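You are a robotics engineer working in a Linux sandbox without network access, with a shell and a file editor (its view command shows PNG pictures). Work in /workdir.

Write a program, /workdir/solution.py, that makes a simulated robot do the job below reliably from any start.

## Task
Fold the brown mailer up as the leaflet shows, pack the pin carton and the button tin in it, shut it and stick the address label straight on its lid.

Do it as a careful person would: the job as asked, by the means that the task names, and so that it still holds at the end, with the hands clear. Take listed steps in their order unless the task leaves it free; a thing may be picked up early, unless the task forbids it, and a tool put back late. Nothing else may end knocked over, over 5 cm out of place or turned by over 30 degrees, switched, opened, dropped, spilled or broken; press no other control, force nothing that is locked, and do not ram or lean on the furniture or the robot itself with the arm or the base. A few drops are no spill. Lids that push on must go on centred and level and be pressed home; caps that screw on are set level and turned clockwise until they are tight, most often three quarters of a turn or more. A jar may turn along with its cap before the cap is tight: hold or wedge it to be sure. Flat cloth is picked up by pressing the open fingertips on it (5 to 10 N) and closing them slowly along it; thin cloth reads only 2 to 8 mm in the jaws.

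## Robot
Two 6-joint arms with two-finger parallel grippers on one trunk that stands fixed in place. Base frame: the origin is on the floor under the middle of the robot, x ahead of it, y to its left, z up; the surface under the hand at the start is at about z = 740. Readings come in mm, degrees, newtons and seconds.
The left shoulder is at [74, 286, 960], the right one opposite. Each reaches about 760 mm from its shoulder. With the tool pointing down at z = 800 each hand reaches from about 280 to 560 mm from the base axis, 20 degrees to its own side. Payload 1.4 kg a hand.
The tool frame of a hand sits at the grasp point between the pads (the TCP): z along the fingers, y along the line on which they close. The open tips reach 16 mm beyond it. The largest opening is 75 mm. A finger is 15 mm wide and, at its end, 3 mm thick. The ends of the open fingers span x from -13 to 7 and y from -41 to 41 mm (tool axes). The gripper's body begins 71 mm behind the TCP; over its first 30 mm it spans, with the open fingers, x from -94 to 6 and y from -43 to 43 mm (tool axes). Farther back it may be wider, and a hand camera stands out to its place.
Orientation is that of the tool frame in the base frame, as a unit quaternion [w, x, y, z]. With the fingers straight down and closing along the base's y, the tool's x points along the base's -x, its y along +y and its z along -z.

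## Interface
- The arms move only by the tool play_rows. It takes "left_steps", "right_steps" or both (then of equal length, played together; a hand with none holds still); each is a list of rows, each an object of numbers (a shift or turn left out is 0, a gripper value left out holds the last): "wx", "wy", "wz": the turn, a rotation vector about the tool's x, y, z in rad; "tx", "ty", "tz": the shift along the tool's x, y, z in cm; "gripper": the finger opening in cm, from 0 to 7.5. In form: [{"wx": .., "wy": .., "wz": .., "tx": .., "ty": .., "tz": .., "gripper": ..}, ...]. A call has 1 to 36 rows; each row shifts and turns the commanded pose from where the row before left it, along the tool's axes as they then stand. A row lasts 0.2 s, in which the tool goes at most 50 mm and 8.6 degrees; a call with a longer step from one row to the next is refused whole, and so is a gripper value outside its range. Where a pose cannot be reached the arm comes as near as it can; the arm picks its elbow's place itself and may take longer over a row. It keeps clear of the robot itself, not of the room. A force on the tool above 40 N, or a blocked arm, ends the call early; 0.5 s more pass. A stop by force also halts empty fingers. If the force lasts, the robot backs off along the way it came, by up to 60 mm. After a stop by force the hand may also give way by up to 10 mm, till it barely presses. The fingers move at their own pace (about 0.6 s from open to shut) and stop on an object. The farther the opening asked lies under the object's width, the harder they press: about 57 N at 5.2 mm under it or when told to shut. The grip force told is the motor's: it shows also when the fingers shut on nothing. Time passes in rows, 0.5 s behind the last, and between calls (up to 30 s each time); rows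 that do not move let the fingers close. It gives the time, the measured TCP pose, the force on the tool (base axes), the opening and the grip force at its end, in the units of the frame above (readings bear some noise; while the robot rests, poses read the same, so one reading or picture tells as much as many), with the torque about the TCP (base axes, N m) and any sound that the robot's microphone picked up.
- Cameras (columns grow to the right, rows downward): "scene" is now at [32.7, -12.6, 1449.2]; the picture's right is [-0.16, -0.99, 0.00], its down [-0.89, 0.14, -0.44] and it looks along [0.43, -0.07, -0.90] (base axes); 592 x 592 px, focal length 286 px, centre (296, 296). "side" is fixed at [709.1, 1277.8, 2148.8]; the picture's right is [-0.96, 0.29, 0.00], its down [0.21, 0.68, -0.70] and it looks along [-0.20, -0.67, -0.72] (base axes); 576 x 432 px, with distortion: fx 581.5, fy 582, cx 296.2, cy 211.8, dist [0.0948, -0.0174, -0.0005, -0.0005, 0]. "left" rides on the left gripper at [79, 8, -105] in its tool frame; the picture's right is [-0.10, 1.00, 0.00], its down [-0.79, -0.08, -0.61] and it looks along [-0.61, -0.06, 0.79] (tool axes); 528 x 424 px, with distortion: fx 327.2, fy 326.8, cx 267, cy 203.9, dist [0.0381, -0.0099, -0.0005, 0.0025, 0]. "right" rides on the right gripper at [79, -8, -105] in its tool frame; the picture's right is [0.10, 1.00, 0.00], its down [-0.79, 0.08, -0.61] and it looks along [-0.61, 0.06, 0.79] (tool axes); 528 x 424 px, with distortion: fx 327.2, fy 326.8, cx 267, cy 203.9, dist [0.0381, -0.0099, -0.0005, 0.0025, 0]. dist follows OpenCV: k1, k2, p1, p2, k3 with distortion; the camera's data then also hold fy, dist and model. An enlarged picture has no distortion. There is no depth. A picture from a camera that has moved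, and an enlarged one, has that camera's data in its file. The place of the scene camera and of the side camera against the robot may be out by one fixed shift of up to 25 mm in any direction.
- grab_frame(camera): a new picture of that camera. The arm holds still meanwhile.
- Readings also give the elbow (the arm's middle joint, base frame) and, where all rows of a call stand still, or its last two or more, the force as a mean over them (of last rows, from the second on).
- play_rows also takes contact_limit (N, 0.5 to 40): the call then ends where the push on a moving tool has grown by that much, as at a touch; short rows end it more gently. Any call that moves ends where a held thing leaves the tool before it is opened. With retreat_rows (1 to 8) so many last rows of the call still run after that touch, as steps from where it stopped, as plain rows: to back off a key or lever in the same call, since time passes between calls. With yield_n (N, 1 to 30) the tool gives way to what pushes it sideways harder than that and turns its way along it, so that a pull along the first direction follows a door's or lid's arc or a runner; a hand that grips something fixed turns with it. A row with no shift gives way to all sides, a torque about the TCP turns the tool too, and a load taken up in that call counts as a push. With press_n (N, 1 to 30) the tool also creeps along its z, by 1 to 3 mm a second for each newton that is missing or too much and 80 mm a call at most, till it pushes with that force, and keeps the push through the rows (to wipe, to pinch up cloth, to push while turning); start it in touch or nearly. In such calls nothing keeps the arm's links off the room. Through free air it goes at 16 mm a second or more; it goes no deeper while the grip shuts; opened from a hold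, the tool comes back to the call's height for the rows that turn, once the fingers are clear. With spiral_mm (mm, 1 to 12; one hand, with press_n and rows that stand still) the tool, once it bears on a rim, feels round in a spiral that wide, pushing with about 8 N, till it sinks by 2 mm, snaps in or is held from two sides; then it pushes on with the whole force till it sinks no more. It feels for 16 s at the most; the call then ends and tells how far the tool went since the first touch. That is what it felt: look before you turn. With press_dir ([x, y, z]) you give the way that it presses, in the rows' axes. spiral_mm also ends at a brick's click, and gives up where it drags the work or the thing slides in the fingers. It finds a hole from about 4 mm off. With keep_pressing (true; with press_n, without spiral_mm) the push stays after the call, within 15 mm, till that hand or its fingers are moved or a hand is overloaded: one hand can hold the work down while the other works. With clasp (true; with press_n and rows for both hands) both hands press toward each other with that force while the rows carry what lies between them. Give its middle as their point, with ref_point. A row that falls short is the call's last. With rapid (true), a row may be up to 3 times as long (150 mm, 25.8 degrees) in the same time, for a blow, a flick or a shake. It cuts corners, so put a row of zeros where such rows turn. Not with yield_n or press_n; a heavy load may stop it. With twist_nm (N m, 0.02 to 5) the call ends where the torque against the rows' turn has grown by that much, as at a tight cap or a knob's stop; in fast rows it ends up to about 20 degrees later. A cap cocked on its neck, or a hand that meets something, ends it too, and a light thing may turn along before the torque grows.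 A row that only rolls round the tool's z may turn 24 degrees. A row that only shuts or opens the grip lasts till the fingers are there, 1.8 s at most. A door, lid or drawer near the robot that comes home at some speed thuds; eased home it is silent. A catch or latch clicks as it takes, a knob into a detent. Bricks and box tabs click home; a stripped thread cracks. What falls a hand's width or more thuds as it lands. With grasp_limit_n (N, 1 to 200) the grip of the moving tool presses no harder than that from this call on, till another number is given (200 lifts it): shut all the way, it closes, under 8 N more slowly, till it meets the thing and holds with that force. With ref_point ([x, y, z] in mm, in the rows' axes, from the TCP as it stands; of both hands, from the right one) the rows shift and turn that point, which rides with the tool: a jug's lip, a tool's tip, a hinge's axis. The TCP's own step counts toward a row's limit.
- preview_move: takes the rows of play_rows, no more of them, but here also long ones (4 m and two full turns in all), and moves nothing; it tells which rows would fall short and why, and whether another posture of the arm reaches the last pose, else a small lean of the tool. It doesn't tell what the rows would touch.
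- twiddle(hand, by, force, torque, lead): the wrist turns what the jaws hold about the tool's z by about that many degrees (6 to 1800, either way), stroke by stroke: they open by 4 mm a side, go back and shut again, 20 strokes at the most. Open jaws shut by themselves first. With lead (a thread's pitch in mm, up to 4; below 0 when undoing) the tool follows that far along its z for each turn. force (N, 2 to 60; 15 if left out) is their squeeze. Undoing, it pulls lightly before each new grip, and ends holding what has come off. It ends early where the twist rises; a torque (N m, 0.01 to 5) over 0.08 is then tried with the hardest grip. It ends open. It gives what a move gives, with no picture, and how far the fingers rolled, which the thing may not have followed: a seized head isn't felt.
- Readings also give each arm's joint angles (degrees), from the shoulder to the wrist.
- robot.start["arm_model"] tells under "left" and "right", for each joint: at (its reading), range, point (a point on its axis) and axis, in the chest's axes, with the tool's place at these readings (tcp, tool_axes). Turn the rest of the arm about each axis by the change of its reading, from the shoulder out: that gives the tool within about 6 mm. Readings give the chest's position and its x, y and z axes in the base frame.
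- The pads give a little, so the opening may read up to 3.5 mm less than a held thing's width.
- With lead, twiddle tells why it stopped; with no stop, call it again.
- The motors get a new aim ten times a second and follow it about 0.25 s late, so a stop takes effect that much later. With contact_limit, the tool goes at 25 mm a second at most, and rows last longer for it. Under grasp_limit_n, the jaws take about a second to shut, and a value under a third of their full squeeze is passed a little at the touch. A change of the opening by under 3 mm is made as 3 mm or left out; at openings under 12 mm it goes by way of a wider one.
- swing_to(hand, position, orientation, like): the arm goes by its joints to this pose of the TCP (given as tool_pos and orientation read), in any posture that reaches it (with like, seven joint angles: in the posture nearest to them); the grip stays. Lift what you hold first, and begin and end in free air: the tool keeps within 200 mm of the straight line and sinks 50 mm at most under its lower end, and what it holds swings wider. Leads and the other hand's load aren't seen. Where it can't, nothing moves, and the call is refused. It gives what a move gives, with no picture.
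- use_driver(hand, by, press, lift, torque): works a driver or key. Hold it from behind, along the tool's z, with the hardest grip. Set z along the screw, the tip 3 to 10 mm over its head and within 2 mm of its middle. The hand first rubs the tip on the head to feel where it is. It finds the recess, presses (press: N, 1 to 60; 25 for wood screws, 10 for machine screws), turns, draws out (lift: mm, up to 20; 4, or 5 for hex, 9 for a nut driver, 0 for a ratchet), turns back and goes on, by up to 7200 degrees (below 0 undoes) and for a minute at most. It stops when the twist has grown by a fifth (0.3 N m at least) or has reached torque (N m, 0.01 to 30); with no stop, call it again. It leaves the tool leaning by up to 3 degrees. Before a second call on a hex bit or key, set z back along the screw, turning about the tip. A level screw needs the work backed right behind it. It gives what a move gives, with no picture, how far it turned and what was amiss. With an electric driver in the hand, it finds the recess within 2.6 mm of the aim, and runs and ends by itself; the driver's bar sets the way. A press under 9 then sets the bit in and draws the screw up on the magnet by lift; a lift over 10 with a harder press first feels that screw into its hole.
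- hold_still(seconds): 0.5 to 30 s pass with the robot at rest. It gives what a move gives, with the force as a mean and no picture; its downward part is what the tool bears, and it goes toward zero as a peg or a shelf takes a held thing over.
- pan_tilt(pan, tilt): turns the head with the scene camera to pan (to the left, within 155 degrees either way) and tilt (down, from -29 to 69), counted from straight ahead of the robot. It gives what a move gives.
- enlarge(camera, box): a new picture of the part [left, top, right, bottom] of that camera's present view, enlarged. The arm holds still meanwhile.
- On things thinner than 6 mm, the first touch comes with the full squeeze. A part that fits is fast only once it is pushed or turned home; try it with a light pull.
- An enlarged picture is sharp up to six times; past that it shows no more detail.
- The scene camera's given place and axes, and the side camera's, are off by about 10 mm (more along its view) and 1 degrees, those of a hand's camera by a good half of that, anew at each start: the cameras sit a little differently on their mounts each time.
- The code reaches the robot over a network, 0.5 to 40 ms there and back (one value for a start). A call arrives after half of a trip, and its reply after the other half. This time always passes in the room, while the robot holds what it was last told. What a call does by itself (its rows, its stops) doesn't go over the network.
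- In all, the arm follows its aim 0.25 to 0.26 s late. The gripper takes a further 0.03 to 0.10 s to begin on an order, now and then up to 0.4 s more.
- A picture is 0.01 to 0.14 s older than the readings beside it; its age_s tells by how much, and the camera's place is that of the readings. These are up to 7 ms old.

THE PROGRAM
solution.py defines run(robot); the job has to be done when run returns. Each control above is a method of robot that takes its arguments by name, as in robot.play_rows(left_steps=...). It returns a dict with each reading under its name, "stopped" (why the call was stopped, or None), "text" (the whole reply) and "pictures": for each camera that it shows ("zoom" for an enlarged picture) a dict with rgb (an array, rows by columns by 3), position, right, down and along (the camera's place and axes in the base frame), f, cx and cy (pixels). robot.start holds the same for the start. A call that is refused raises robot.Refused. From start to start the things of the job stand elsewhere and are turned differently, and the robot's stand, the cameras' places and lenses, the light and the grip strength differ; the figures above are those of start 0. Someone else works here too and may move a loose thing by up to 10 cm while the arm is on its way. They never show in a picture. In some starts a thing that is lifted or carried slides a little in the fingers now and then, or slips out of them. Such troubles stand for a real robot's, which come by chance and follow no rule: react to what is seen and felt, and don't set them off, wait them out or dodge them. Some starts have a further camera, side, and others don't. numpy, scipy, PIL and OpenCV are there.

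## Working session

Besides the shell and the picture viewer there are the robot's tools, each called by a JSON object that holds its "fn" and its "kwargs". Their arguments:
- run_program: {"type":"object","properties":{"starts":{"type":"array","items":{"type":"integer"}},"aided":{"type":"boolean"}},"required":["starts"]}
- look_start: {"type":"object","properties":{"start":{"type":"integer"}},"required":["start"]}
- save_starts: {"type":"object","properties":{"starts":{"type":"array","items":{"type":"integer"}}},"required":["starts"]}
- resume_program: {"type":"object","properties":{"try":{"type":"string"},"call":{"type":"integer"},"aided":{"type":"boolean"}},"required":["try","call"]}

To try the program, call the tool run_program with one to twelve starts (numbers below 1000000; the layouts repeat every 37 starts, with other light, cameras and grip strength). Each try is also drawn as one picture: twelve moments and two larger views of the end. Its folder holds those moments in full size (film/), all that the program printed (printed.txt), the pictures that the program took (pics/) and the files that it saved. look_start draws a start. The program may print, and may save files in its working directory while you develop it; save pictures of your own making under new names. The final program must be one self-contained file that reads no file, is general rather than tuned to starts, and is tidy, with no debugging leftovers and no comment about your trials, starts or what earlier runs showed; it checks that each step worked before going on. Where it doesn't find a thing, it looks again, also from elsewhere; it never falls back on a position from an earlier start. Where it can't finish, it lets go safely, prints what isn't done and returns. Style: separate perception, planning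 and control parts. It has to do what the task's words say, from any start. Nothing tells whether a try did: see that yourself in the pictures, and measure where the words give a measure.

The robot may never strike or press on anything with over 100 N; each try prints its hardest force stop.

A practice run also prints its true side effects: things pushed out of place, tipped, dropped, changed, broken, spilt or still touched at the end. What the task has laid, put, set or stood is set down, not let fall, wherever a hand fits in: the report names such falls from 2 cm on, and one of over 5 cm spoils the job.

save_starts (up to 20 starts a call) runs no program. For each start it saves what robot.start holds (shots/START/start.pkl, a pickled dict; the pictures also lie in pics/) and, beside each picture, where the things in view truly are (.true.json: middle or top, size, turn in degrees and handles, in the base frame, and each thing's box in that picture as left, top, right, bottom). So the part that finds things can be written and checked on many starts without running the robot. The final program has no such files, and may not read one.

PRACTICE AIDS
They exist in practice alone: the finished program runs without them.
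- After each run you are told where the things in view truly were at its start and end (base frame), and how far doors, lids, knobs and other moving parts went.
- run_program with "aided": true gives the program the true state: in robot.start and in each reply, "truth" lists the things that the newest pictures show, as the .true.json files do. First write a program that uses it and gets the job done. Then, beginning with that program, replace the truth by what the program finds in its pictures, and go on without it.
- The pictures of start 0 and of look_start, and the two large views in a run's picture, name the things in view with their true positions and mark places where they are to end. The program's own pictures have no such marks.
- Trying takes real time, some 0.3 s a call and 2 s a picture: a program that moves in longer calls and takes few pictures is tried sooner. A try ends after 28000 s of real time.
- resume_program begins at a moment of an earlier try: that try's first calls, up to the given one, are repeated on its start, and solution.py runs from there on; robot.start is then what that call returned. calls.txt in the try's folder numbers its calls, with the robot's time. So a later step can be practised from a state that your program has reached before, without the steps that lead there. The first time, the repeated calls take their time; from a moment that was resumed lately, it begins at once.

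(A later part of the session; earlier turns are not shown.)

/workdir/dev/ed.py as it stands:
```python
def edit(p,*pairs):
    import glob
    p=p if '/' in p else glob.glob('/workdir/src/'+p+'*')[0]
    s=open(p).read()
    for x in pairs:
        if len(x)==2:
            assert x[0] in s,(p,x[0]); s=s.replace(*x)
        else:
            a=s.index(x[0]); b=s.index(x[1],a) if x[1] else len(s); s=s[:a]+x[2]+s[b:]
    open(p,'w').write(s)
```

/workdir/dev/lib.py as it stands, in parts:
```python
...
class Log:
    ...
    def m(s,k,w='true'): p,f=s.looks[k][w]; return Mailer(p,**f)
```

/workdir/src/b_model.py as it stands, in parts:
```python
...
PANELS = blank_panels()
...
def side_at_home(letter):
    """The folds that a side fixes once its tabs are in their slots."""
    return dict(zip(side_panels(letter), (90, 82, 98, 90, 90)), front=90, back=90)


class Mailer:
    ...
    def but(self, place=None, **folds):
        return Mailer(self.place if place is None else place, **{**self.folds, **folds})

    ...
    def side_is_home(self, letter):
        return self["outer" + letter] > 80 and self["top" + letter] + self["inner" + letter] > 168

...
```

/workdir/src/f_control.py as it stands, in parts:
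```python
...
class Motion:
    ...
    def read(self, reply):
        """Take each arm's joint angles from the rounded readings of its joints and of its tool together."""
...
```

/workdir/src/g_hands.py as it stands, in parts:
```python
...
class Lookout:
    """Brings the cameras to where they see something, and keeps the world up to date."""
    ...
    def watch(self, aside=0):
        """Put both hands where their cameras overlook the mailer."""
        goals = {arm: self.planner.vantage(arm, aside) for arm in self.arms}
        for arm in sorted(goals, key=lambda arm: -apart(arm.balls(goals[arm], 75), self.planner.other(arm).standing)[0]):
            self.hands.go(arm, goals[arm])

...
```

```bash
cd /workdir && cat src/f_control.py; cat dev/h.py; cat exp/s1.py; cat mk.sh; cat dev/tr.sh
```

```text
# =========================================================================== control: moving the arms

def eased(lengths):
    """Where, counted in steps of these lengths, a move is after each row if it starts, slows down and ends softly."""
    paces = np.maximum(lengths, 3)
    for i in reversed(range(len(paces) - 1)):
        paces[i] = min(paces[i], paces[i + 1] + 5)
    times = np.r_[0, np.cumsum(np.maximum(lengths / paces, 1))]
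    speeds = np.r_[0.2, 0.55, np.ones(int(np.ceil(times[-1])) - 1), 0.6, 0.28, 0.08]
    return np.interp(np.cumsum(speeds) / speeds.sum(), times / times[-1], range(len(times)))


class Motion:
    """Plays joint paths as rows, allowing for the joints' friction, and keeps the arms' state up to date."""

    DRAG = np.radians([0.05, 0.18, 0.15, 0.48, 0.52, 0.5])

    def __init__(self, robot):
        self.robot = robot
        self.arms = [Arm(robot.start, hand) for hand in HANDS]
        self.command = {hand: tool_frame(robot.start, hand) for hand in HANDS}
        self.asked = {arm.hand: arm.opening for arm in self.arms}
        self.lead = {hand: np.zeros(6) for hand in HANDS}
        self.reply = robot.start

    def read(self, reply):
        """Take each arm's joint angles from the rounded readings of its joints and of its tool together."""
        self.reply = reply
        for arm in self.arms:
            rough, told = np.radians(reply[arm.hand + "_joint angles"])[JOINTS], tool_frame(reply, arm.hand)
            T, points, axes = linkage(rough, arm.side)
            J = np.vstack([np.cross(axes, T[:3, 3] - points).T / 80, axes.T, np.eye(6)])
            miss = np.r_[(told[:3, 3] - T[:3, 3]) / 80, rotvec(told[:3, :3] @ T[:3, :3].T), np.zeros(6)]
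            q = rough + np.linalg.lstsq(J, miss, rcond=None)[0]
            arm.way = np.clip(arm.way + (q - arm.q) / np.radians(0.2), -1, 1)
            arm.q, arm.opening = q, reply[arm.hand + "_gripper_width"]

    def rebase(self, *arms):
        """After a stop the robot's commands lie where the tools are."""
        for arm in arms:
            self.command[arm.hand], self.lead[arm.hand] = tool_frame(self.reply, arm.hand), np.zeros(6)
            self.asked[arm.hand], arm.aim = None, arm.q.copy()

    def trim(self, arm, share):
        """Put a share of a free arm's miss down to the robot's command lying elsewhere than thought."""
        told, aimed = linkage(np.array([arm.q, arm.aim]), arm.side)[0]
        command, twist = self.command[arm.hand], rotvec(told @ inverse(aimed))
        self.command[arm.hand] = frame(command[:3, 3] + share * (told - aimed)[:3, 3],
                                       rot(share * twist / 2) @ command[:3, :3])

    def row(self, arm, q, opening):
        hand, limit = arm.hand, np.radians(0.3)
        self.lead[hand] = np.clip(self.lead[hand] + 2 * (q - arm.aim), -self.DRAG, self.DRAG)
        goal = linkage(np.clip(q + self.lead[hand], LOW + limit, HIGH - limit), arm.side)[0]
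        far, angle = gap(self.command[hand], goal)
        goal = blend(self.command[hand], goal, 1 / max(1, far / 49, angle / 8.4))
        step = inverse(self.command[hand]) @ goal
        self.command[hand], arm.aim = goal, np.array(q)
        row = dict(zip(("wx", "wy", "wz", "tx", "ty", "tz"), map(float, np.r_[rotvec(step), step[:3, 3] / 10])))
        if opening is not None and opening != self.asked[hand]:
            self.asked[hand] = opening
            row["gripper"] = float(np.clip(opening / 10, 0, 7.5))
        return row

    def play(self, tracks, carrying=False, **options):
        """Play for one or both arms a track of (joint readings, opening); False if the robot stopped early.

        Card that gives way between the fingers ends a call as a lost load does, so the tracks are then taken up again.
        """
        done, count = 0, max(map(len, tracks.values()))
        while done < count:
            size = int(np.ceil((count - done) / np.ceil((count - done) / 36)))
            rows = {arm.hand + "_steps": [self.row(arm, *row) for row in track[done:done + size]] for arm, track in tracks.items()}
            self.read(self.robot.play_rows(**rows, **options))
            text = self.reply["text"]
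            if self.reply["stopped"]:
                held = {arm: [(arm.aim, None)] * 2 for arm in self.arms if arm not in tracks}
                emptied = re.search(r"row (\d+).*held thing left", text)
                self.rebase(*self.arms)
                if carrying or not (emptied and held and self.play(held, carrying=True)):
                    return False
                size = int(emptied[1])
            elif "now the measured" in text or "out of reach" in text:
                self.rebase(*tracks)
                return False
            done += size
        return True

    def glide(self, arm, rows, openings, wait=0, **options):
        """Play rows of joint readings with a soft start and end; the fingers move by 4 mm or more at a time."""
        opening = arm.opening if self.asked[arm.hand] is None else self.asked[arm.hand]
        table = np.vstack([np.r_[arm.aim, opening], np.c_[rows, np.broadcast_to(openings, len(rows))]])
        poses, track, last = linkage(table[:, :6], arm.side)[0], [], table[-1, -1]
        marks = eased(gap(poses[:-1], poses[1:])[0])
        for *q, wanted in np.transpose([np.interp(marks, range(len(table)), column) for column in table.T]):
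            if abs(wanted - opening) >= 4 or abs(wanted - last) < 0.01:
                opening = last if abs(wanted - last) < 4 else wanted
            track.append((q, opening))
        return self.play({arm: track + track[-1:] * round(wait / 0.2)}, **options)

    def settle(self, arm, within=0.9):
        """Correct the command of an arm until its tool is where it was sent; False if something is in its way."""
        last = np.inf
        for _ in range(3):
            far, angle = gap(arm.aimed, arm.pose)
            if far < within and angle < 0.8:
                break
            if far > max(5, 0.7 * last):
                return False
            last = far
            self.trim(arm, 0.9)
            self.lead[arm.hand] = np.clip(self.lead[arm.hand] + (arm.aim - arm.q) / 2, -self.DRAG, self.DRAG)
            self.play({arm: [(arm.aim, None)] * 2})
        return True

    def loaded(self, arm, step, base):
        """The pose to aim at for the tool to stay at a step's pose and to exert its force there."""
        pose = base @ step.pose
        if step.force is None:
            return pose
        q = arm.reach(pose)[0]
        return arm.pose_at(q + arm.GIVE * (arm.levers(q, step.foot) @ base[:3, :3] @ step.force))

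    def follow(self, arm, steps, base):
        """Take a hand through steps that are given against base; False if the robot stopped early."""
        poses, openings = [arm.aimed], [arm.opening if self.asked[arm.hand] is None else self.asked[arm.hand]]
        for step, following in zip(steps, steps[1:] + [None]):
            if arm.reach(base @ step.pose)[1] < -3:
                raise Trouble(f"the {arm.hand} arm cannot reach")
            part = between(poses[-1], self.loaded(arm, step, base), step.pace, 6)
            poses += list(part)
            openings += list(np.linspace(openings[-1], step.opening, len(part) + 1)[1:])
            if following and following.squeeze == step.squeeze and not (step.wait or step.exact):
                continue
            if not self.glide(arm, arm.reach(np.array(poses[1:]))[0], openings[1:], step.wait, grasp_limit_n=step.squeeze):
                return False
            if step.exact and not self.settle(arm):
                return False
            poses, openings = poses[-1:], openings[-1:]
        return True

    def follow_together(self, courses, base):
        """Take both hands through their steps, keeping time with each other."""
        poses = {arm: [arm.aimed] for arm in courses}
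        for steps in zip(*courses.values()):
            goals = {arm: self.loaded(arm, step, base) for arm, step in zip(courses, steps)}
            count = max(len(between(poses[arm][-1], goal, steps[0].pace, 6)) for arm, goal in goals.items())
            for arm, goal in goals.items():
                poses[arm] += list(blend(poses[arm][-1], goal, np.arange(1, count + 1) / count))
        return self.play({arm: [(q, None) for q in arm.reach(np.array(each))[0]] for arm, each in poses.items()})


# =========================================================================== control: taking pictures

class Eyes:
    """Takes views, and keeps what has been learnt about the cameras."""

    def __init__(self, robot, arms):
        self.robot, self.arms = robot, {arm.hand: arm for arm in arms}
        pictures = robot.start["pictures"]
        self.lenses = {name: (each["f"], [each["cx"], each["cy"]], each["rgb"].shape[1::-1]) for name, each in pictures.items()}
        self.fixed = {name: camera_frame(each) for name, each in pictures.items() if name not in HANDS}
        self.balances = {}

    def view(self, camera, points=None):
        """What a camera sees, enlarged to some points if they are given."""
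        arm, (f, middle, size) = self.arms.get(camera), self.lenses[camera]
        T, low, high = arm.camera_at(arm.q, arm.way) if arm else self.fixed[camera], np.zeros(2), np.array(size)
        if points is not None:
            local = apply(inverse(T), points)
            pixels = local[:, :2] / np.maximum(local[:, 2:], 1) * f + middle
            low = np.clip(pixels.min(0), 0, high - 60)
            high = np.clip(pixels.max(0), low + 60, high)
        picture = self.robot.enlarge(camera=camera, box=[int(each) for each in (*low, *high)])["pictures"]["zoom"]
        balls = [each.balls(each.q + each.strain(each.q), each.opening)[0] for each in self.arms.values()]
        view = View(picture, T, balls, self.balances.get(camera))
        self.balances[camera] = view.balance
        return view

# ---- dev harness
import pickle,time,re,base64,zlib,io
np.set_printoptions(suppress=True,linewidth=200,precision=1,legacy="1.25")
NM={'front wall':'front','back wall':'back','lid':'lid','tuck flap':'tuck'}
for a,b in (('left','L'),('right','R')):
    NM.update({a+' outer wall':'outer'+b,a+' wall top':'top'+b,a+' inner wall':'inner'+b,a+' back ear':'back_ear'+b,a+' front ear':'front_ear'+b,a+' lid wing':'wing'+b})
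def sh(f): return ' '.join(f"{k.replace('front_ear','fe').replace('back_ear','be').replace('outer','o').replace('inner','i').replace('top','t').replace('wing','w')}={v:.0f}" for k,v in f.items() if abs(v)>1.5)
class Spy:
    def __init__(s,r): s.r=r; s.start=r.start; s.n=0; s.zooms=0; s.tr={}; s.ang={}; s.note(r.start); s.ims=[]; s.cams={}; s.t=0
    def note(s,r):
        s.seen={}; s.t=r.get('time_s',getattr(s,'t',0))
        for t in r.get('truth',[]):
            s.tr[t['name']]=t
            if t['name'][13:] in NM: s.seen[NM[t['name'][13:]]]=t['now']
        s.ang.update(s.seen)
    def __getattr__(s,k):
        def f(**kw):
            s.n+=1; s.zooms+=k=="enlarge"; r=getattr(s.r,k)(**kw); s.note(r)
            if k=='play_rows':
                ex=[l for l in r['text'].split('\n') if l and not re.match(r'(left_|right_|time_s|chest|head|left joints|right joints|truth|stops so far)',l)]
                if ex: say('   !',s.n,str(ex)[:130])
            return r
        return f
    def mailer(s):
        b=s.tr['brown mailer']; return Mailer([*b['centre'][:2],b['yaw']],**s.ang)
    def pic(s,tag,cams=('scene','side'),c=None,rad=200):
        c=apply(JOBS[0].mailer.base,[0,20,50]) if c is None else c
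        for cam in cams:
            if cam in HANDS: im=s.grab_frame(camera=cam)['pictures'][cam]['rgb']
            else:
                if cam not in s.cams:
                    try: s.cams[cam]=s.grab_frame(camera=cam)['pictures'][cam]
                    except Exception: s.cams[cam]=None
                p=s.cams[cam]
                if p is None: continue
                d=c-p['position'];z=d@p['along'];u=d@p['right']/z*p['f']+p['cx'];v=d@p['down']/z*p['f']+p['cy'];w=rad/z*p['f']
                im=s.enlarge(camera=cam,box=[int(u-w),int(v-w*.75),int(u+w),int(v+w*.75)])['pictures']['zoom']['rgb']
            im=cv2.cvtColor(im,cv2.COLOR_RGB2BGR);h=im.shape[0];k=min(h,int(im.shape[1]*.75));im=cv2.resize(im[(h-k)//2:(h+k)//2],(400,300),interpolation=cv2.INTER_AREA)
            cv2.putText(im,tag,(3,14),0,.5,(0,255,255),1);s.ims.append(im)
    def done(s):
        if s.ims:
            n=min(4,len(s.ims))
            ims=s.ims+[0*s.ims[0]]*(-len(s.ims)%n);cv2.imwrite('m.png',np.vstack([np.hstack(ims[i:i+n]) for i in range(0,len(ims),n)]))
class P_(pickle.Pickler):
    def persistent_id(s,o):
        if isinstance(o,Spy): return 'spy'
        if isinstance(o,type) and globals().get(o.__name__) is o and o.__module__==__name__: return o.__name__
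class U_(pickle.Unpickler):
    def persistent_load(s,k): return s.spy if k=='spy' else globals()[k]
SUM=[]; QLOG=[]
QUIET=False
def say(*a): QUIET or print(*a); print(*a,file=TR,flush=True); SUM.append(' '.join(map(str,a)))
STATE=None; VERBOSE=False; PICS=None
def stepwise(mo,spy):
    f=Motion.follow
    def follow(self,arm,steps,base,**kw):
        if not VERBOSE or len(steps)>30: return f(self,arm,steps,base,**kw)
        for st in steps:
            old=dict(spy.ang); ok=f(self,arm,[st],base,**kw); r=self.reply; m=spy.mailer(); iB=inverse(m.base)
            print(f"    {spy.n} {arm.hand[0]} tip={apply(iB@arm.pose,TIP).round()} e={(iB[:3,:3]@(apply(arm.pose,TIP)-apply(arm.aimed,TIP))).round()} F={(iB[:3,:3]@r[arm.hand+'_ft_force']).round()} w={arm.opening:.0f}/{r[arm.hand+'_finger_force']:.0f} B={apply(inverse(base),m.base[:3,3])[:2].round()},{wrap(m.place[2]-bearing(base[:3,0])):.0f},{spy.tr['brown mailer']['tilt']}",sh({k:v for k,v in spy.seen.items() if abs(v-old.get(k,0))>1}))
            if PICS and len(steps)>3: spy.pic(str(spy.n),PICS,rad=150)
            if not ok: return False
        return True
    Motion.follow=follow
_rd=Motion.read; TR=open('trace.txt','w'); OLD={}
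def _read(s,r):
    before=[a.q.copy() for a in s.arms]; op=[a.opening for a in s.arms]; _rd(s,r); spy=SPY[0]; j=JOBS[0]
    if j.mailer is None or j.world.label is None: return
    m=tm() if spy.tr else j.mailer; iB=inverse(m.base); o=f'{spy.n} t={spy.t:.0f}'
    for a,q,w in zip(s.arms,before,op):
        if abs(a.q-q).max()>.004 or abs(a.opening-w)>1:
            o+=f" {a.hand[0]} tip={apply(iB@a.pose,TIP).round()} e={(iB[:3,:3]@(apply(a.pose,TIP)-apply(a.aimed,TIP))).round()} F={(iB[:3,:3]@r[a.hand+'_ft_force']).round()} w={a.opening:.0f}"
    if spy.tr: o+=f" B={m.place.round()},{spy.tr['brown mailer']['tilt']} "+' '.join(sh({k:99}).replace('99',f'{v:.0f}') for k,v in spy.seen.items() if abs(v-OLD.get(k,0))>1.5); OLD.update({k:v for k,v in spy.seen.items() if abs(v-OLD.get(k,0))>1.5})
    lb=spy.tr.get('address label')
    if lb and OLD.get('lb',lb['centre']+[lb['yaw']])!=lb['centre']+[lb['yaw']]: T=iB@true('address label'); o+=f" LB={T[:3,3].round()},{bearing(T[:3,0]):.0f},{lb['tilt']}"
    if lb: OLD['lb']=lb['centre']+[lb['yaw']]
    print(re.sub(r'\.(?=[ \]])','',re.sub(' +',' ',o)).replace('[ ','['),r['stopped'] or '',file=TR,flush=True)
Motion.read=_read
VLOG=[]; LOOKS=[]; SPY=[]; JOBS=[]
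_vi=View.__init__
def _vinit(s,picture,T,balls=(),balance=None):
    s.k=len(VLOG); cv2.imwrite(f'v{s.k}.jpg',picture['rgb'][...,::-1],[cv2.IMWRITE_JPEG_QUALITY,96,cv2.IMWRITE_JPEG_SAMPLING_FACTOR,cv2.IMWRITE_JPEG_SAMPLING_FACTOR_444])
    VLOG.append(dict(k=s.k,n=SPY[0].n,p={k:v for k,v in picture.items() if k!='rgb'},T=T,balls=balls,balance=balance)); _vi(s,picture,T,balls,balance)
View.__init__=_vinit
def dump(): pickle.dump(dict(views=VLOG,looks=LOOKS,fits=FITS),open('log.pkl','wb'))
def save(s):
    spy=SPY[0]; b=io.BytesIO(); r=s.motion.reply; s.motion.reply={k:v for k,v in r.items() if k!='pictures'}
    P_(b).dump((s.__dict__,spy.n,spy.tr,spy.ang)); open(f'ck{spy.n}.txt','w').write('STATE='+repr(base64.b64encode(zlib.compress(b.getvalue())))+'\n')
_sl=Job.slide
def _slide(s,r): say('  slide to',r[-1].round()); _sl(s,r)
Job.slide=_slide
_pf=Hands.perform
def perform(s,plan,*a,**k):
    T=plan.stroke.poses[0]; print(file=TR,end='\n',*(f"  do {plan.arm.hand[0]} z={T[:3,2].round(1)} at={T[:3,3].round()} n={len(plan.stroke.steps)}",'hold '+str(plan.hold.poses[2][:3,3].round()) if plan.hold else ''))
    return _pf(s,plan,*a,**k)
Hands.perform=perform
TRUST=True
def hook(j):
    spy=SPY[0]; look=Lookout.look; cal=Lookout.calibrate; fi=Lookout.find_item; fl=Lookout.find_label
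    def true(n):
        t=spy.tr[n]; return j.D@level_frame([*t['centre'][:2],t['yaw']],t['centre'][2])
    def tm():
        T=true('brown mailer'); m=spy.mailer().but([*T[:2,3],bearing(T[:3,0])]); tl=spy.tr['brown mailer']['tilt']
        if tl>3 and m['back']<60: m=m.but(rear=tl); m=m.but(m.place-np.r_[m.base[:2,:2]@m.folded('base')[:2,3],0])
        return m
    j_=dict(last=None)
    def calibrate_(s):
        cal(s)
        if spy.tr: j.D=j.mailer.base@inverse(spy.mailer().base); say('cal',j.mailer.place,spy.mailer().place,round(spy.t))
        save(j)
    def look_(s,*a,**k):
        n0=len(VLOG); pred=j.mailer; del QLOG[:]
        if not TRUST: globals()['track']=lambda views,l,m:(m,1)
        look(s,*a,**k); est=j.mailer; t=tm() if spy.tr else est; last=getattr(j,'last',pred)
        LOOKS.append(dict(views=list(range(n0,len(VLOG))),n=spy.n,things={k:(v.T,v.outline,v.thickness) for k,v in j.world.things.items()},tilt=spy.tr['brown mailer']['tilt'] if spy.tr else 0,**{k:(m.place,m.folds) for k,m in dict(pred=pred,est=est,true=t,last=last).items()}))
        if not TRUST: j.world.mailer=t
        j.last=j.mailer
        err=sh({k:est[k]-t[k] for k in t.folds if abs(est[k]-t[k])>(7 if 'ear' in k else 4)})+(' P'+str(est.place-t.place) if norm((est.place-t.place)[:2])>2.5 or abs(wrap(est.place[2]-t.place[2]))>1 else '')
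        say(f"#{spy.n} t={spy.t:.0f}",t.place.round() if gap(t.base,last.base)[0]>3 else '',sh({k:v+1e-3*0 for k,v in t.folds.items() if abs(v-last[k])>2.5}),'TILT' if LOOKS[-1]['tilt']>3 else '','ERR '+err if TRUST and err else '',QLOG if len(QLOG)>1 or QLOG[0]<.8 else ''); save(j); dump()
    def cmp(n,T):
        if n in spy.tr: d=inverse(true(n))@T; say('   ',n,'err',d[:2,3],round(wrap(bearing(d[:3,0]),180),1),'at',true(n)[:3,3].round())
    def fi_(s,n,*a,**k): fi(s,n,*a,**k); cmp(n,j.world.things[n].T)
    def fl_(s): fl(s); cmp('address label',j.world.label)
    Lookout.look,Lookout.calibrate,Lookout.find_item,Lookout.find_label=look_,calibrate_,fi_,fl_
    globals().update(true=true,tm=tm)
STATES={}; run0=run
def tell(*a): print(*a,file=TR,flush=True)
_tk=track
def track(*a): m,q=_tk(*a); QLOG.append(round(q,2)); return m,q
_dp=displaced
def displaced(v,m):
    r=_dp(v,m); t=tm() if SPY[0].tr else r
    if r is not m or t.offset(m)>6: say('   glance',v[0].k,'moved',round(r.offset(m)),'true',round(t.offset(m)),'left',round(t.offset(r)))
    return r
_ft=fit_thing; FITS=[]
def fit_thing(v,n,T,s):
    R,q=_ft(v,n,T,s); d=inverse(T)@R; k='address label' if n=='label' else n; e=''
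    FITS.append(dict(views=[x.k for x in v],Ts=[x.T for x in v],name=n,T=T,s=s,true=true(k) if k in SPY[0].tr else None))
    if k in SPY[0].tr: E=inverse(true(k))@R; e=f"err {E[:3,3]} {wrap(bearing(E[:3,0]),180):.1f} tilt {SPY[0].tr[k]['tilt']}"
    say('   fit',n,v[0].k,'d',d[:3,3],np.degrees(rotvec(d)),f'q={q:.2f}',e); return R,q
_ti=Trouble.__init__
def _tinit(s,*a): Exception.__init__(s,*a); print('TROUBLE',SPY[0].n,*a); tell('TROUBLE',*a)
Trouble.__init__=_tinit
def whole(job,spy,first=0,last=99):
    st=dict(list(job.steps().items())[first:last]); J=Job
    class Fake:
        def __getattr__(s,k): globals()['Job']=J; return getattr(job,k)
        def steps(s): globals()['Job']=J; return st
    globals()['Job']=lambda r:Fake(); run0(spy.r)
    if spy.tr: m=spy.mailer(); iB=inverse(tm().base); print('END',sh(m.folds),*[f"{n[-6:]} {(iB@true(n))[:3,3].round()} {bearing((iB@true(n))[:3,0]):.0f}" for n in ('address label',*ITEMS)])
def run(robot):
    global STATE; t=robot.start['time_s']; STATE=STATES[min(STATES,key=lambda k:abs(k-t))] if t>1 else None
    spy=Spy(robot); SPY.append(spy); job=Job.__new__(Job) if STATE else Job(spy); hook(job); JOBS.append(job); t0=time.time(); stepwise(None,spy)
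    if STATE:
        u=U_(io.BytesIO(zlib.decompress(base64.b64decode(STATE)))); u.spy=spy
        d,spy.n,tr,ang=u.load(); job.__dict__.update(d); spy.tr={**tr,**spy.tr}; spy.ang={**ang,**spy.ang}
    try: main(job,spy)
    except Exception:
        import traceback; print(traceback.format_exc()[-400:] if 'Trouble' not in traceback.format_exc()[-100:] else traceback.format_exc()[-80:])
    dump(); spy.done(); print('real',round(time.time()-t0),'cpu',round(time.process_time()))
QUIET=True
def main(j,spy): whole(j,spy)
#!/bin/bash
# mk.sh exp/file [run call]...
cd /workdir; f=$1; shift; { cat src/*.py dev/h.py
while [ $# -gt 0 ]; do cat runs/$1/ck$2.txt; echo "STATES[$(awk -v n=$2 '$1==n{print $2}' runs/$1/calls.txt)]=STATE"; shift 2; done; cat $f; } > solution.py; python3 -m py_compile solution.py
#!/bin/bash
awk -v a=$2 -v b=$3 '{n=$1+0; if(n>0)c=n} c>=a && c<=b' /workdir/runs/$1/trace.txt | grep -v '^[0-9]* t=[0-9]* B=[^a-z]*$' | cut -c1-190
```

```bash
cd /workdir && ls runs | tail -40 | tr '\n' ' '; ls /tmp/t*.py; cat /tmp/t3.py; cat dev/off.py
```

```text
120_start6 121_start0 121_start20 121_start6 122_start10 122_start11 122_start12 122_start13 122_start14 122_start15 122_start28 122_start29 122_start3 122_start5 122_start7 122_start9 123_start10 123_start13 123_start14 123_start15 123_start16 123_start2 123_start29 123_start4 123_start5 123_start7 123_start8 123_start9 124_start1 124_start13 124_start14 124_start16 124_start17 124_start19 124_start2 124_start21 124_start22 124_start23 124_start4 124_start8 /tmp/t1.py
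/tmp/t2.py
/tmp/t3.py
/tmp/t4.py
/tmp/t5.py
/tmp/t6.py
/tmp/t7.py
/tmp/t8.py
/tmp/t9.py
import glob,re
for f in sorted(glob.glob('runs/124_*/trace.txt')):
    L=open(f).read().split('\n'); st={}
    i=0; cur=None
    for l in L:
        for k,v in re.findall(r'\b([tio][LR])=(-?\d+)',l.split('ERR')[0]): st[k]=int(v)
        if l.startswith('  do '):
            if cur: print(f[5:-10],side,' '.join(cur))
            cur=[] if re.search(r'n=(29|31) hold',l) and re.search(r'at=\[\s*-?[12]\d\d',l) and max(st.get('oL',0),st.get('oR',0))>25 else None
            side='L' if 'at=[-' in l else 'R'; h=l.split()[1]
        elif cur is not None:
            m=re.search(h+r' tip=\[(\S+) (\S+) (\S+)\].*? w=(\d+)',l)
            if m and abs(int(m[1]))<100 and int(m[3])<30 and len(cur)<9 and not (cur and cur[-1].startswith('82/97')): cur.append(f"{st.get('t'+side)}/{st.get('i'+side)}w{m[4]}")
    if cur: print(f[5:-10],side,' '.join(cur))
exec(open('/workdir/dev/lib.py').read())
class Fake:
    def __init__(s,st): s.start=st
class FM(Motion):
    rows=0
    def play(s,tracks,carrying=False,**o):
        for a,t in tracks.items():
            a.aim=np.array(t[-1][0]); a.q=a.aim.copy()
            if t[-1][1] is not None: a.opening=s.asked[a.hand]=t[-1][1]
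            if o.get('grasp_limit_n') in (6,12) and a.opening==0: a.opening=51
        s.rows+=len(t)+3; return True
Lookout.look=lambda s,*a,**k:s.watch()
def _fi(s,n): s.hands.go(s.arms[0],s.planner.looks_down(s.arms[0],s.world.things[n].T[:3,3],(240,290))[0])
def _fl(s): s.hands.go(s.arms[1],s.planner.looks_down(s.arms[1],s.world.label[:3,3],(240,290))[0])
Lookout.find_item,Lookout.find_label=_fi,_fl
Hands.mailer_stays=lambda s,a:True
Lookout.still_at=lambda s,*a:True
Lookout.grip_on=lambda s,a,n,g:g
def _li(s,a,g): s.on=True; return a.pose@inverse(peeled(0,0,*g))
Lookout.label_in=_li
Lookout.label_on_lid=lambda s:np.eye(4) if getattr(s,'on',0) else None
OUT=[]; _pf=Hands.perform
def perform(s,plan,*a,**k):
    r=_pf(s,plan,*a,**k); OUT.append(plan.arm.hand[0]); m=s.world.mailer
    if plan.hold and 'front' in plan.hold.touches: s.world.mailer=m.but(front=min(m['front'],90))
    return r
Hands.perform=perform
class Off(Job):
    def __init__(s,i):
        Job.__init__(s,Fake(shot(i))); s.motion.__class__=FM; s.world.__dict__.update(offline(i)[0].__dict__); OUT.clear(); s.out=OUT
        for a in s.arms: s.hands.park(a)
    def slide(s,r):
        Job.slide(s,r); p=s.mailer.place; s.out.append(f'({p[0]:.0f},{p[1]:.0f},{wrap(p[2]):.0f})')
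def go(i):
    j=Off(i); t=time.process_time()
    try:
        for n,f in (('',j.lay_out),('W',j.raise_walls),('E',j.turn_ears),('B',lambda:setattr(j.world,'mailer',j.mailer.but(back=92))),('S',lambda:[j.close_side(c) for c in 'LR']),('P',lambda:[j.pack('button tin',34,12),j.pack('pin carton',-32,6)]),
                ('Wi',lambda:[j.fold_wing('R'),j.fold_tuck(),j.fold_wing('L')]),('T',j.shut_lid),('L',j.stick_label)):
            j.out.append(' '+n+':'); f()
    except Exception as e:
        j.out.append(' FAIL '+repr(e)); pickle.dump((j.mailer.place,j.mailer.folds,[a.aim for a in j.arms]),open(f'/tmp/fail{i}.pkl','wb'))
        if not isinstance(e,Trouble): import traceback; traceback.print_exc()
    print(i,''.join(j.out),f'sim {j.motion.rows*.2:.0f} cpu {time.process_time()-t:.0f}',flush=True)
if __name__=='__main__':
    from multiprocessing import Pool
    Pool(2).map(go,[int(a) for a in sys.argv[1:]] or range(37),1)
```

```bash
cd /workdir && python3 - <<'E'
exec(open('dev/ed.py').read())
edit('dev/off.py',("Lookout.look=lambda s,*a,**k:s.watch()","""RNG=np.random.default_rng(1)
def _look(s,*a,**k):
    s.watch(); m=s.world.mailer
    fixed={n for c in 'LR' if m.side_is_home(c) for n in side_at_home(c)}
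    s.seen=s.world.mailer=m.but(m.place+RNG.normal(0,.5,3),**{n:np.float64(m[n])+(RNG.normal(0,.3) if n not in fixed else 0) for n in PANELS if n!='base'})
Lookout.look=_look"""))
E
(time python3 dev/off.py) > /tmp/off.txt 2>&1 &
cd /workdir; python3 /tmp/t3.py | cut -c1-150; grep -n "^  do\|^#" runs/124_start2/trace.txt | sed -n 20,44p | cut -c1-160
```

```text
124_start1 L 98/55w32 72/109w8 80/100w17 80/100w9 80/100w16 81/100w10 81/98w16 81/98w9 81/98w9
124_start1 R 98/56w33 74/106w9 80/100w16 80/100w9 81/98w16 81/98w10 81/98w16 81/98w9 81/98w9
124_start14 L 97/57w32 69/111w9 69/108w17 69/110w9 81/98w16 81/98w9 81/98w16 81/98w9 81/98w9
124_start14 R 99/60w33 73/107w9 79/100w17 79/100w9 79/100w16 79/100w9 81/98w16 81/98w9 81/98w9
124_start16 L 99/53w33 69/111w9 69/107w17 69/111w9 69/106w16 69/111w9 69/106w16 69/111w9 69/111w9
124_start16 R 98/52w33 70/110w9 70/107w17 70/110w9 81/98w16 81/98w9 81/98w16 83/98w9 83/98w9
124_start19 L 98/57w31 71/110w8 71/110w17 71/110w9 81/98w16 81/98w9 81/98w16 81/98w9 81/98w9
124_start19 R 99/57w34 70/110w9 70/110w17 70/110w9 80/99w16 80/99w9 80/99w16 80/99w9 80/99w9
124_start2 L 62/91w33 62/116w9 62/111w16 62/117w8 60/112w16 60/119w9 60/114w16 60/120w9 60/120w9
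124_start2 L 52/103w33 58/121w8 58/115w16 58/120w8 58/115w16 60/120w9 60/114w16 60/120w9 61/118w9
124_start2 L 48/107w33 58/122w8 58/116w17 58/121w8 58/116w16 58/120w9 57/113w24
124_start2 L 50/105w33 58/121w9 56/116w17 59/120w9 59/116w16 59/120w10 59/120w8 57/113w24
124_start2 L 50/104w33 58/122w8 58/116w17 58/120w9 58/115w16 60/120w9 58/115w16 58/121w8 60/121w8
124_start2 L 44/110w33 57/122w9 54/119w17 57/122w9 57/118w16 57/121w10 57/121w8 54/116w25
124_start2 L 45/109w33 57/122w9 52/120w16 57/123w8 53/119w16 57/122w8 54/118w16 58/121w9 61/119w9
124_start2 L 45/109w33 57/122w8 52/120w16 58/121w9 53/119w17 57/122w9 54/117w16 58/121w9 61/119w9
124_start2 L 46/108w33 57/122w9 54/119w17 57/121w9 55/117w16 58/122w8 54/118w16 58/121w9 61/119w9
124_start2 L 46/108w33 57/122w8 53/119w16 58/122w9 54/117w16 57/122w8 54/118w16 58/121w9 61/118w9
124_start2 L 45/108w34 57/122w8 52/120w16 58/120w9 54/118w16 57/122w8 53/119w16 58/121w9 61/119w9
124_start2 L 46/108w34 57/122w8 53/118w17 58/122w9 54/118w16 57/122w8 53/119w16 58/121w9 61/119w9
124_start2 L 23/130w34 56/123w9 48/123w16 58/123w9 48/123w16 56/123w8 54/123w11 49/123w16 57/123w9
124_start2 L 31/122w33 57/122w8 47/124w17 57/124w8 48/124w16 57/122w9 49/122w16 58/122w9 60/119w9
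124_start21 L 98/55w33 72/108w9 78/101w17 78/101w9 80/99w16 80/99w9 80/99w16 80/99w9 80/99w9
124_start21 R 99/56w32 69/111w9 69/107w17 69/110w9 81/99w16 81/99w9 81/99w16 81/99w9 81/99w9
124_start22 L 97/56w33 70/110w9 70/107w17 70/111w9 80/99w16 80/99w9 80/99w16 80/99w9 80/99w9
124_start22 R 99/58w33 74/106w9 80/99w17 80/99w9 80/99w16 80/99w9 82/97w16
124_start23 L 99/58w32 70/110w9 70/110w16 70/110w9 81/99w16 81/99w9 81/99w16 81/99w9 81/99w9
124_start23 R 98/54w33 70/110w9 70/110w16 73/108w9 81/98w16 81/98w9 81/98w16 81/98w9 81/98w9
124_start4 L 98/54w33 71/110w9 71/110w17 71/110w9 81/99w16 81/99w9 81/99w16 81/99w9 81/99w9
124_start4 R 98/61w34 69/111w9 69/108w17 69/110w9 80/99w16 80/99w9 80/99w16 80/99w9 80/99w9
124_start8 L 98/54w33 71/109w9 71/109w17 71/109w9 81/98w16 81/98w9 81/98w16 81/98w9 81/98w9
124_start8 R 98/55w32 69/111w9 69/108w17 69/110w9 81/98w16 81/98w9 81/98w16 81/98w9 81/98w9
161:#274 t=672 [374. 140. -91.]    
163:  do l z=[ 0.   0.1 -1. ] at=[ 52. -69. 117.] n=11 
176:#292 t=715 [371. 179. -91.]    
177:  do r z=[-0.8  0.  -0.5] at=[170. 154. 115.] n=18 hold [-184.   -1.   18.]
192:#312 t=777 [366. 178. -93.] back=82   
193:  do r z=[-0.8 -0.2 -0.5] at=[168. 101. 158.] n=15 hold [-183.   -3.   18.]
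205:#329 t=835  front=67 back=95 beR=-36 beL=-36   
206:  do r z=[-0.6  0.  -0.8] at=[136.  97.  95.] n=15 hold [-1. -4. 18.]
216:#344 t=882 [368. 178. -93.] back=92 beR=50   
217:  do r z=[-0.5  0.7 -0.6] at=[159.   8.  88.] n=15 hold [-1. -4. 18.]
230:#362 t=931  back=82 beR=87   
232:  do l z=[ 0.   0.4 -0.9] at=[  52. -101.  108.] n=12 
243:#378 t=978 [414. 197. -61.] front=84   
244:  do r z=[-0.6  0.2 -0.8] at=[158. -95.  87.] n=15 hold [-1. -4. 18.]
258:#397 t=1030  front=78 feR=87   
259:  do l z=[ 0.8 -0.3 -0.6] at=[-142.  113.   76.] n=15 hold [ 1. -4. 18.]
270:#413 t=1080  front=78 beL=50   
271:  do l z=[ 0.8  0.3 -0.6] at=[-175.   33.   88.] n=15 hold [ 2. -4. 18.]
285:#432 t=1134  beL=85   
287:  do l z=[ 0.   0.3 -1. ] at=[ 52. -82. 115.] n=12 
298:#448 t=1174 [411. 142. -90.] front=84 beL=85   
299:  do l z=[ 0.6  0.2 -0.8] at=[-157.  -95.   88.] n=15 hold [ 1. -4. 18.]
313:#467 t=1228  front=78 beL=85 feL=85   
314:  do l z=[ 0.7  0.5 -0.5] at=[-245.  -65.   92.] n=16 hold [ 41. -62.  52.]
332:#492 t=1282 [412. 138. -90.] front=84 oL=47 beL=85   
```

```bash
cd /workdir && sed -n 332,420p runs/124_start2/trace.txt | grep -v '^[0-9]* t=[0-9]* B=[^a-z]*$' | sed 's/ B=\[[^]]*\],[0-9.]*//' | cut -c1-150
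```

```text
#492 t=1282 [412. 138. -90.] front=84 oL=47 beL=85   
  do r z=[-0.7 -0.1 -0.7] at=[173.  74. 182.] n=7 hold [-1. -4. 18.]
493 t=1289 l tip=[-4 -23 70] e=[-0 0 1] F=[-1 1 4] w=0  
496 t=1294 l tip=[-0 -5 -1] e=[19 39 20] F=[-0 -4 26] w=0  
497 t=1299 r tip=[161 74 171] e=[-0 0 0] F=[2 -8 -2] w=28  
498 t=1301 r tip=[113 67 121] e=[1 -1 -0] F=[1 -1 2] w=28  
499 t=1303 r tip=[112 70 122] e=[0 1 0] F=[-0 2 2] w=2  
500 t=1307 r tip=[113 59 122] e=[0 1 -0] F=[-1 5 5] w=2 back=88 
501 t=1309 r tip=[114 57 119] e=[1 -1 -3] F=[0 -3 -2] w=26  
502 t=1312 r tip=[162 58 170] e=[-0 -1 -2] F=[-0 -2 -2] w=30  
503 t=1317 l tip=[-2 -24 69] e=[1 1 -1] F=[0 4 -2] w=0  
504 t=1322 l tip=[-120 -83 294] e=[1 -1 -0] F=[1 4 3] w=75  
505 t=1327 r tip=[210 -110 311] e=[1 1 -2] F=[-0 2 0] w=75  
#509 t=1327  back=88   
  do l z=[ 0.6  0.4 -0.7] at=[-240.   -5.   69.] n=31 hold [ 41. -61.  52.]
510 t=1332 r tip=[81 -64 91] e=[0 -0 1] F=[-0 1 3] w=28  
513 t=1335 r tip=[32 -57 41] e=[1 -0 0] F=[4 -2 2] w=28  
514 t=1337 r tip=[32 -59 41] e=[0 0 0] F=[-3 4 -0] w=3  
515 t=1339 r tip=[33 -54 39] e=[-11 5 10] F=[2 -4 4] w=3 front=91 feL=87 
516 t=1343 l tip=[-229 -4 57] e=[0 -1 -1] F=[1 -2 2] w=45  
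519 t=1345 l tip=[-189 -3 45] e=[1 -0 -2] F=[-3 2 -3] w=45  
520 t=1346 l tip=[-190 -1 46] e=[-0 2 -0] F=[0 -1 -2] w=45  
521 t=1347 l tip=[-190 -2 47] e=[-1 0 0] F=[-2 4 -2] w=45  
522 t=1354 l tip=[-88 2 40] e=[-2 -2 -1] F=[2 0 2] w=31 r tip=[33 -54 39] e=[-11 4 10] F=[1 -3 5] w=3 tL=67 oL=85 iL=68 feL=89 beL=89 
523 t=1360 l tip=[-90 0 38] e=[18 9 22] F=[3 1 17] w=28 tL=50 iL=91 
524 t=1365 l tip=[-80 0 12] e=[-0 -0 1] F=[0 -1 3] w=33 r tip=[32 -55 39] e=[-11 3 10] F=[2 0 6] w=3 oL=88 tL=62 
525 t=1367 l tip=[-89 1 14] e=[-1 -2 -1] F=[1 4 -6] w=9 r tip=[33 -54 39] e=[-12 2 10] F=[1 -2 5] w=3 oL=90 iL=116 
526 t=1370 l tip=[-87 1 15] e=[1 -2 0] F=[2 3 -3] w=16 iL=111 
527 t=1372 l tip=[-87 -0 19] e=[0 -2 -0] F=[0 0 -0] w=8 iL=117 
528 t=1376 l tip=[-86 3 16] e=[2 -2 1] F=[1 2 -0] w=16 iL=112 tL=60 
529 t=1378 l tip=[-87 3 18] e=[0 -2 -0] F=[1 1 -7] w=9 iL=119 
530 t=1383 l tip=[-87 3 16] e=[1 -2 1] F=[-0 -0 -3] w=16 iL=114 
531 t=1386 l tip=[-88 2 19] e=[-0 -2 -0] F=[0 -0 -5] w=9 iL=120 
532 t=1390 l tip=[-89 1 12] e=[-1 -4 3] F=[-2 -8 12] w=9  
533 t=1391 l tip=[-86 3 14] e=[1 -1 1] F=[1 2 -3] w=20 iL=111 tL=58 back=86 
534 t=1394 l tip=[-85 5 88] e=[2 -0 0] F=[0 1 -4] w=75 iL=71 tL=35 beL=85 oL=52 
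535 t=1399 l tip=[-301 -161 255] e=[0 -1 2] F=[1 2 -2] w=75  
536 t=1401 r tip=[34 -54 38] e=[1 -1 -3] F=[-4 4 -3] w=26 front=84 feL=85 
537 t=1404 r tip=[82 -57 89] e=[-1 -1 -1] F=[-4 4 -1] w=30  
538 t=1409 r tip=[235 -100 311] e=[-0 -0 -1] F=[0 -1 -2] w=75  
539 t=1413 l tip=[-98 -77 293] e=[-2 0 -1] F=[-1 1 -2] w=75  
#543 t=1413 [411. 139. -91.] back=86 oL=52 tL=35 iL=71   
  do l z=[ 0.6  0.4 -0.7] at=[-153.   -5.  122.] n=29 hold [ 41. -56.  52.]
544 t=1421 r tip=[82 -55 91] e=[-0 -0 0] F=[-1 0 1] w=28  
547 t=1423 r tip=[33 -52 43] e=[0 1 2] F=[4 -3 2] w=28  
548 t=1424 r tip=[33 -53 41] e=[1 -0 0] F=[0 1 3] w=28  
549 t=1426 r tip=[32 -57 40] e=[0 1 -1] F=[-2 4 -0] w=3 front=88 
550 t=1428 r tip=[32 -56 39] e=[-11 6 10] F=[2 -3 4] w=3 front=91 feL=87 
551 t=1432 l tip=[-144 -4 110] e=[0 -1 -0] F=[-0 1 1] w=75  
554 t=1435 l tip=[-94 -1 50] e=[-0 -0 1] F=[-1 0 2] w=75  
555 t=1436 l tip=[-94 -1 49] e=[-0 -0 -0] F=[-0 -1 2] w=75  
556 t=1441 l tip=[-90 -3 36] e=[17 8 19] F=[5 -3 16] w=29 r tip=[34 -53 39] e=[-11 5 9] F=[-2 -1 3] w=3 tL=25 oL=86 iL=116 feL=89 beL=89 
557 t=1446 l tip=[-90 -3 36] e=[19 9 20] F=[1 -2 17] w=29  
558 t=1452 l tip=[-79 -0 11] e=[1 1 0] F=[-0 -0 2] w=33 iL=103 tL=52 
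559 t=1454 l tip=[-90 -1 13] e=[-1 -2 -2] F=[2 4 -1] w=8 r tip=[33 -56 39] e=[-12 3 9] F=[1 -2 5] w=3 oL=90 iL=121 tL=58 
560 t=1456 l tip=[-87 -1 14] e=[2 -2 -1] F=[2 2 -3] w=16 iL=115 
561 t=1458 l tip=[-88 -1 17] e=[1 -3 -2] F=[1 5 -5] w=8 iL=120 
562 t=1463 l tip=[-86 3 15] e=[2 -1 0] F=[0 -1 -3] w=16 iL=115 
563 t=1465 l tip=[-88 2 17] e=[0 -2 -2] F=[-1 5 -8] w=9 iL=120 tL=60 
564 t=1470 l tip=[-86 4 15] e=[2 -2 -0] F=[0 1 -0] w=16 iL=114 
565 t=1472 l tip=[-87 3 18] e=[1 -2 -1] F=[0 0 -7] w=9 iL=120 
566 t=1476 l tip=[-88 3 13] e=[0 -3 4] F=[-3 -6 20] w=9 iL=118 tL=61 
567 t=1478 l tip=[-85 5 13] e=[3 0 0] F=[1 3 -3] w=20 iL=112 tL=57 
568 t=1480 l tip=[-85 5 88] e=[3 -0 -0] F=[-1 0 -2] w=75 iL=72 tL=35 beL=85 oL=52 
569 t=1483 r tip=[34 -53 38] e=[2 0 -3] F=[-4 5 -2] w=26 front=84 feL=85 
570 t=1486 r tip=[82 -56 87] e=[0 -1 -3] F=[-2 1 -3] w=30  
571 t=1491 r tip=[234 -95 311] e=[-1 -1 -0] F=[-2 3 1] w=75  
572 t=1495 l tip=[-97 -72 293] e=[-1 -1 -1] F=[2 -1 -3] w=75  
#576 t=1495  front=84 tL=35   
  do r z=[-0.7 -0.1 -0.7] at=[173.  66. 182.] n=7 hold [ 1. -4. 18.]
577 t=1504 l tip=[6 -23 70] e=[0 1 1] F=[-2 1 2] w=0  
580 t=1509 l tip=[-2 -3 1] e=[13 34 18] F=[-0 -3 24] w=0  
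581 t=1514 r tip=[162 66 172] e=[-1 -0 1] F=[1 -3 0] w=28  
582 t=1516 r tip=[115 61 122] e=[2 -1 0] F=[2 -4 1] w=28  
583 t=1517 r tip=[113 64 123] e=[-0 2 1] F=[3 -7 0] w=28  
584 t=1518 r tip=[112 64 123] e=[-1 2 2] F=[3 -6 -0] w=28  
585 t=1519 r tip=[114 61 120] e=[1 -1 -2] F=[-2 2 1] w=28  
586 t=1521 r tip=[114 64 122] e=[1 0 0] F=[2 -6 0] w=2  
587 t=1524 r tip=[114 58 122] e=[1 1 -0] F=[-1 6 3] w=2 back=89 
588 t=1526 r tip=[115 55 118] e=[2 -2 -4] F=[1 -2 -1] w=26  
589 t=1529 r tip=[163 56 168] e=[1 -2 -3] F=[-1 2 -2] w=30  
590 t=1534 l tip=[4 -25 68] e=[-1 -1 -1] F=[-0 2 -3] w=0  
591 t=1539 l tip=[-96 -82 295] e=[1 -1 1] F=[-0 2 -1] w=75  
592 t=1544 r tip=[217 -93 329] e=[2 1 -2] F=[-0 2 -1] w=75  
#596 t=1544  front=84 back=89 tL=35 feL=85   
  do l z=[ 0.5  0.6 -0.6] at=[-154.   -8.  121.] n=29 hold [ 41. -56.  52.]
597 t=1550 r tip=[82 -56 92] e=[1 -1 2] F=[-0 -0 3] w=28  
600 t=1553 r tip=[33 -52 41] e=[1 1 0] F=[4 -3 3] w=28  
601 t=1554 r tip=[32 -53 41] e=[0 1 0] F=[1 1 1] w=28  
```

```bash
cd /workdir && grep -n "^  do\|^#" runs/123_start2/trace.txt | grep -n "oL" | head -3; awk '/^#.*oL=/{f=1} f' runs/123_start2/trace.txt | grep -v '^[0-9]* t=[0-9]* B=[^a-z]*$' | sed 's/ B=\[[^]]*\],[0-9.]*//' | cut -c1-150 | head -50
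```

```text
42:326:#480 t=1243 [413. 142. -91.] front=84 oL=46 beL=85   
48:380:#548 t=1410 [411. 142. -91.] oL=51 tL=43 iL=67   
#480 t=1243 [413. 142. -91.] front=84 oL=46 beL=85   
  do r z=[-0.7 -0.1 -0.7] at=[173.  70. 182.] n=7 hold [-1. -4. 18.]
481 t=1249 l tip=[-1 -24 70] e=[1 0 1] F=[0 2 2] w=0  
484 t=1255 l tip=[0 -5 -0] e=[19 39 21] F=[-1 -3 24] w=0  
485 t=1260 r tip=[161 70 170] e=[-2 1 -1] F=[2 -7 -0] w=28  
486 t=1262 r tip=[115 62 122] e=[1 -2 1] F=[1 -1 3] w=28  
487 t=1263 r tip=[112 68 123] e=[-2 4 1] F=[4 -7 -0] w=28  
488 t=1264 r tip=[116 61 118] e=[2 -3 -4] F=[-3 7 -0] w=28  
489 t=1266 r tip=[116 61 117] e=[3 -3 -4] F=[0 -2 -1] w=44  
490 t=1268 r tip=[161 66 178] e=[1 -3 -4] F=[-1 0 -2] w=44  
491 t=1273 l tip=[-3 -24 69] e=[1 1 -0] F=[2 4 -2] w=0  
492 t=1279 l tip=[-121 -78 294] e=[-1 -1 0] F=[1 4 2] w=75  
493 t=1283 r tip=[213 -101 310] e=[3 -1 -2] F=[2 -1 -2] w=75  
#497 t=1283     
  do r z=[-0.7 -0.1 -0.7] at=[173.  69. 182.] n=7 hold [-1. -4. 18.]
498 t=1289 l tip=[-3 -24 70] e=[0 0 0] F=[-1 1 2] w=0  
501 t=1294 l tip=[-1 -4 -0] e=[19 40 21] F=[0 -3 24] w=0  
502 t=1299 r tip=[161 67 171] e=[-1 -1 0] F=[1 -6 0] w=28  
503 t=1302 r tip=[113 63 121] e=[1 -0 -0] F=[2 -2 1] w=28  
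504 t=1303 r tip=[113 65 121] e=[1 -0 -0] F=[6 -8 -0] w=2  
505 t=1307 r tip=[113 57 121] e=[1 1 -1] F=[-1 5 3] w=2 back=88 
506 t=1309 r tip=[113 57 122] e=[0 1 -0] F=[2 -1 0] w=26  
507 t=1312 r tip=[161 57 169] e=[-1 -0 -3] F=[-2 5 -0] w=30  
508 t=1316 l tip=[-3 -24 69] e=[1 2 0] F=[1 5 -3] w=0  
509 t=1322 l tip=[-121 -86 295] e=[-1 -0 1] F=[1 3 2] w=75  
510 t=1326 r tip=[211 -107 311] e=[1 1 -2] F=[-1 2 1] w=75  
#514 t=1326  back=88 feR=87   
  do l z=[ 0.5  0.6 -0.6] at=[-241.   -8.   66.] n=28 hold [ 41. -61.  52.]
515 t=1332 r tip=[80 -65 91] e=[-0 -0 1] F=[0 -0 2] w=28  
518 t=1334 r tip=[32 -57 42] e=[1 1 1] F=[4 -3 1] w=28  
520 t=1336 r tip=[31 -58 41] e=[0 0 -0] F=[-0 1 2] w=28  
521 t=1338 r tip=[31 -60 39] e=[0 -0 -1] F=[-2 3 -1] w=3  
522 t=1340 r tip=[33 -54 38] e=[-12 5 9] F=[2 -3 2] w=3 front=91 
523 t=1345 l tip=[-230 -3 55] e=[1 1 -1] F=[0 -0 2] w=45  
526 t=1347 l tip=[-190 -4 45] e=[0 -1 -1] F=[-2 2 -3] w=45  
528 t=1354 l tip=[-74 3 44] e=[2 4 5] F=[-0 -3 4] w=45 r tip=[33 -56 38] e=[-11 3 8] F=[2 -3 5] w=3 tL=68 iL=45 oL=90 feL=90 beL=90 
529 t=1359 l tip=[-79 2 14] e=[1 3 3] F=[-0 0 2] w=33 iL=78 oL=88 tL=78 
530 t=1361 l tip=[-90 4 15] e=[-0 0 -0] F=[2 4 -2] w=9 r tip=[32 -55 38] e=[-11 1 9] F=[3 -1 5] w=3 oL=90 iL=112 tL=68 
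531 t=1363 l tip=[-87 3 16] e=[2 0 0] F=[1 2 -3] w=16 iL=105 
532 t=1366 l tip=[-88 2 19] e=[1 -1 -1] F=[1 4 -4] w=9 iL=111 
533 t=1371 l tip=[-89 3 17] e=[1 1 1] F=[1 2 -4] w=16 iL=108 
534 t=1373 l tip=[-89 3 20] e=[0 1 0] F=[-0 1 0] w=9 iL=113 
535 t=1378 l tip=[-88 4 15] e=[0 -1 -0] F=[1 1 -3] w=16 r tip=[34 -54 37] e=[-11 1 8] F=[1 -1 5] w=3 iL=108 tL=66 
536 t=1381 l tip=[-89 6 20] e=[-1 1 0] F=[-0 1 0] w=9 iL=114 
537 t=1386 l tip=[-89 5 13] e=[-1 1 3] F=[-0 -10 14] w=9 tL=68 
538 t=1387 l tip=[-88 6 14] e=[-0 2 1] F=[2 0 -4] w=20 iL=106 tL=66 
539 t=1390 l tip=[-87 6 89] e=[-0 1 0] F=[-0 1 -3] w=75 iL=68 tL=43 feL=88 beL=85 oL=52 
540 t=1395 l tip=[-295 -165 253] e=[0 0 1] F=[0 0 -1] w=75  
541 t=1398 r tip=[33 -54 38] e=[1 -1 -3] F=[-3 3 -2] w=26 front=84 
542 t=1400 r tip=[80 -57 88] e=[-2 -1 -2] F=[-3 3 -2] w=30  
```

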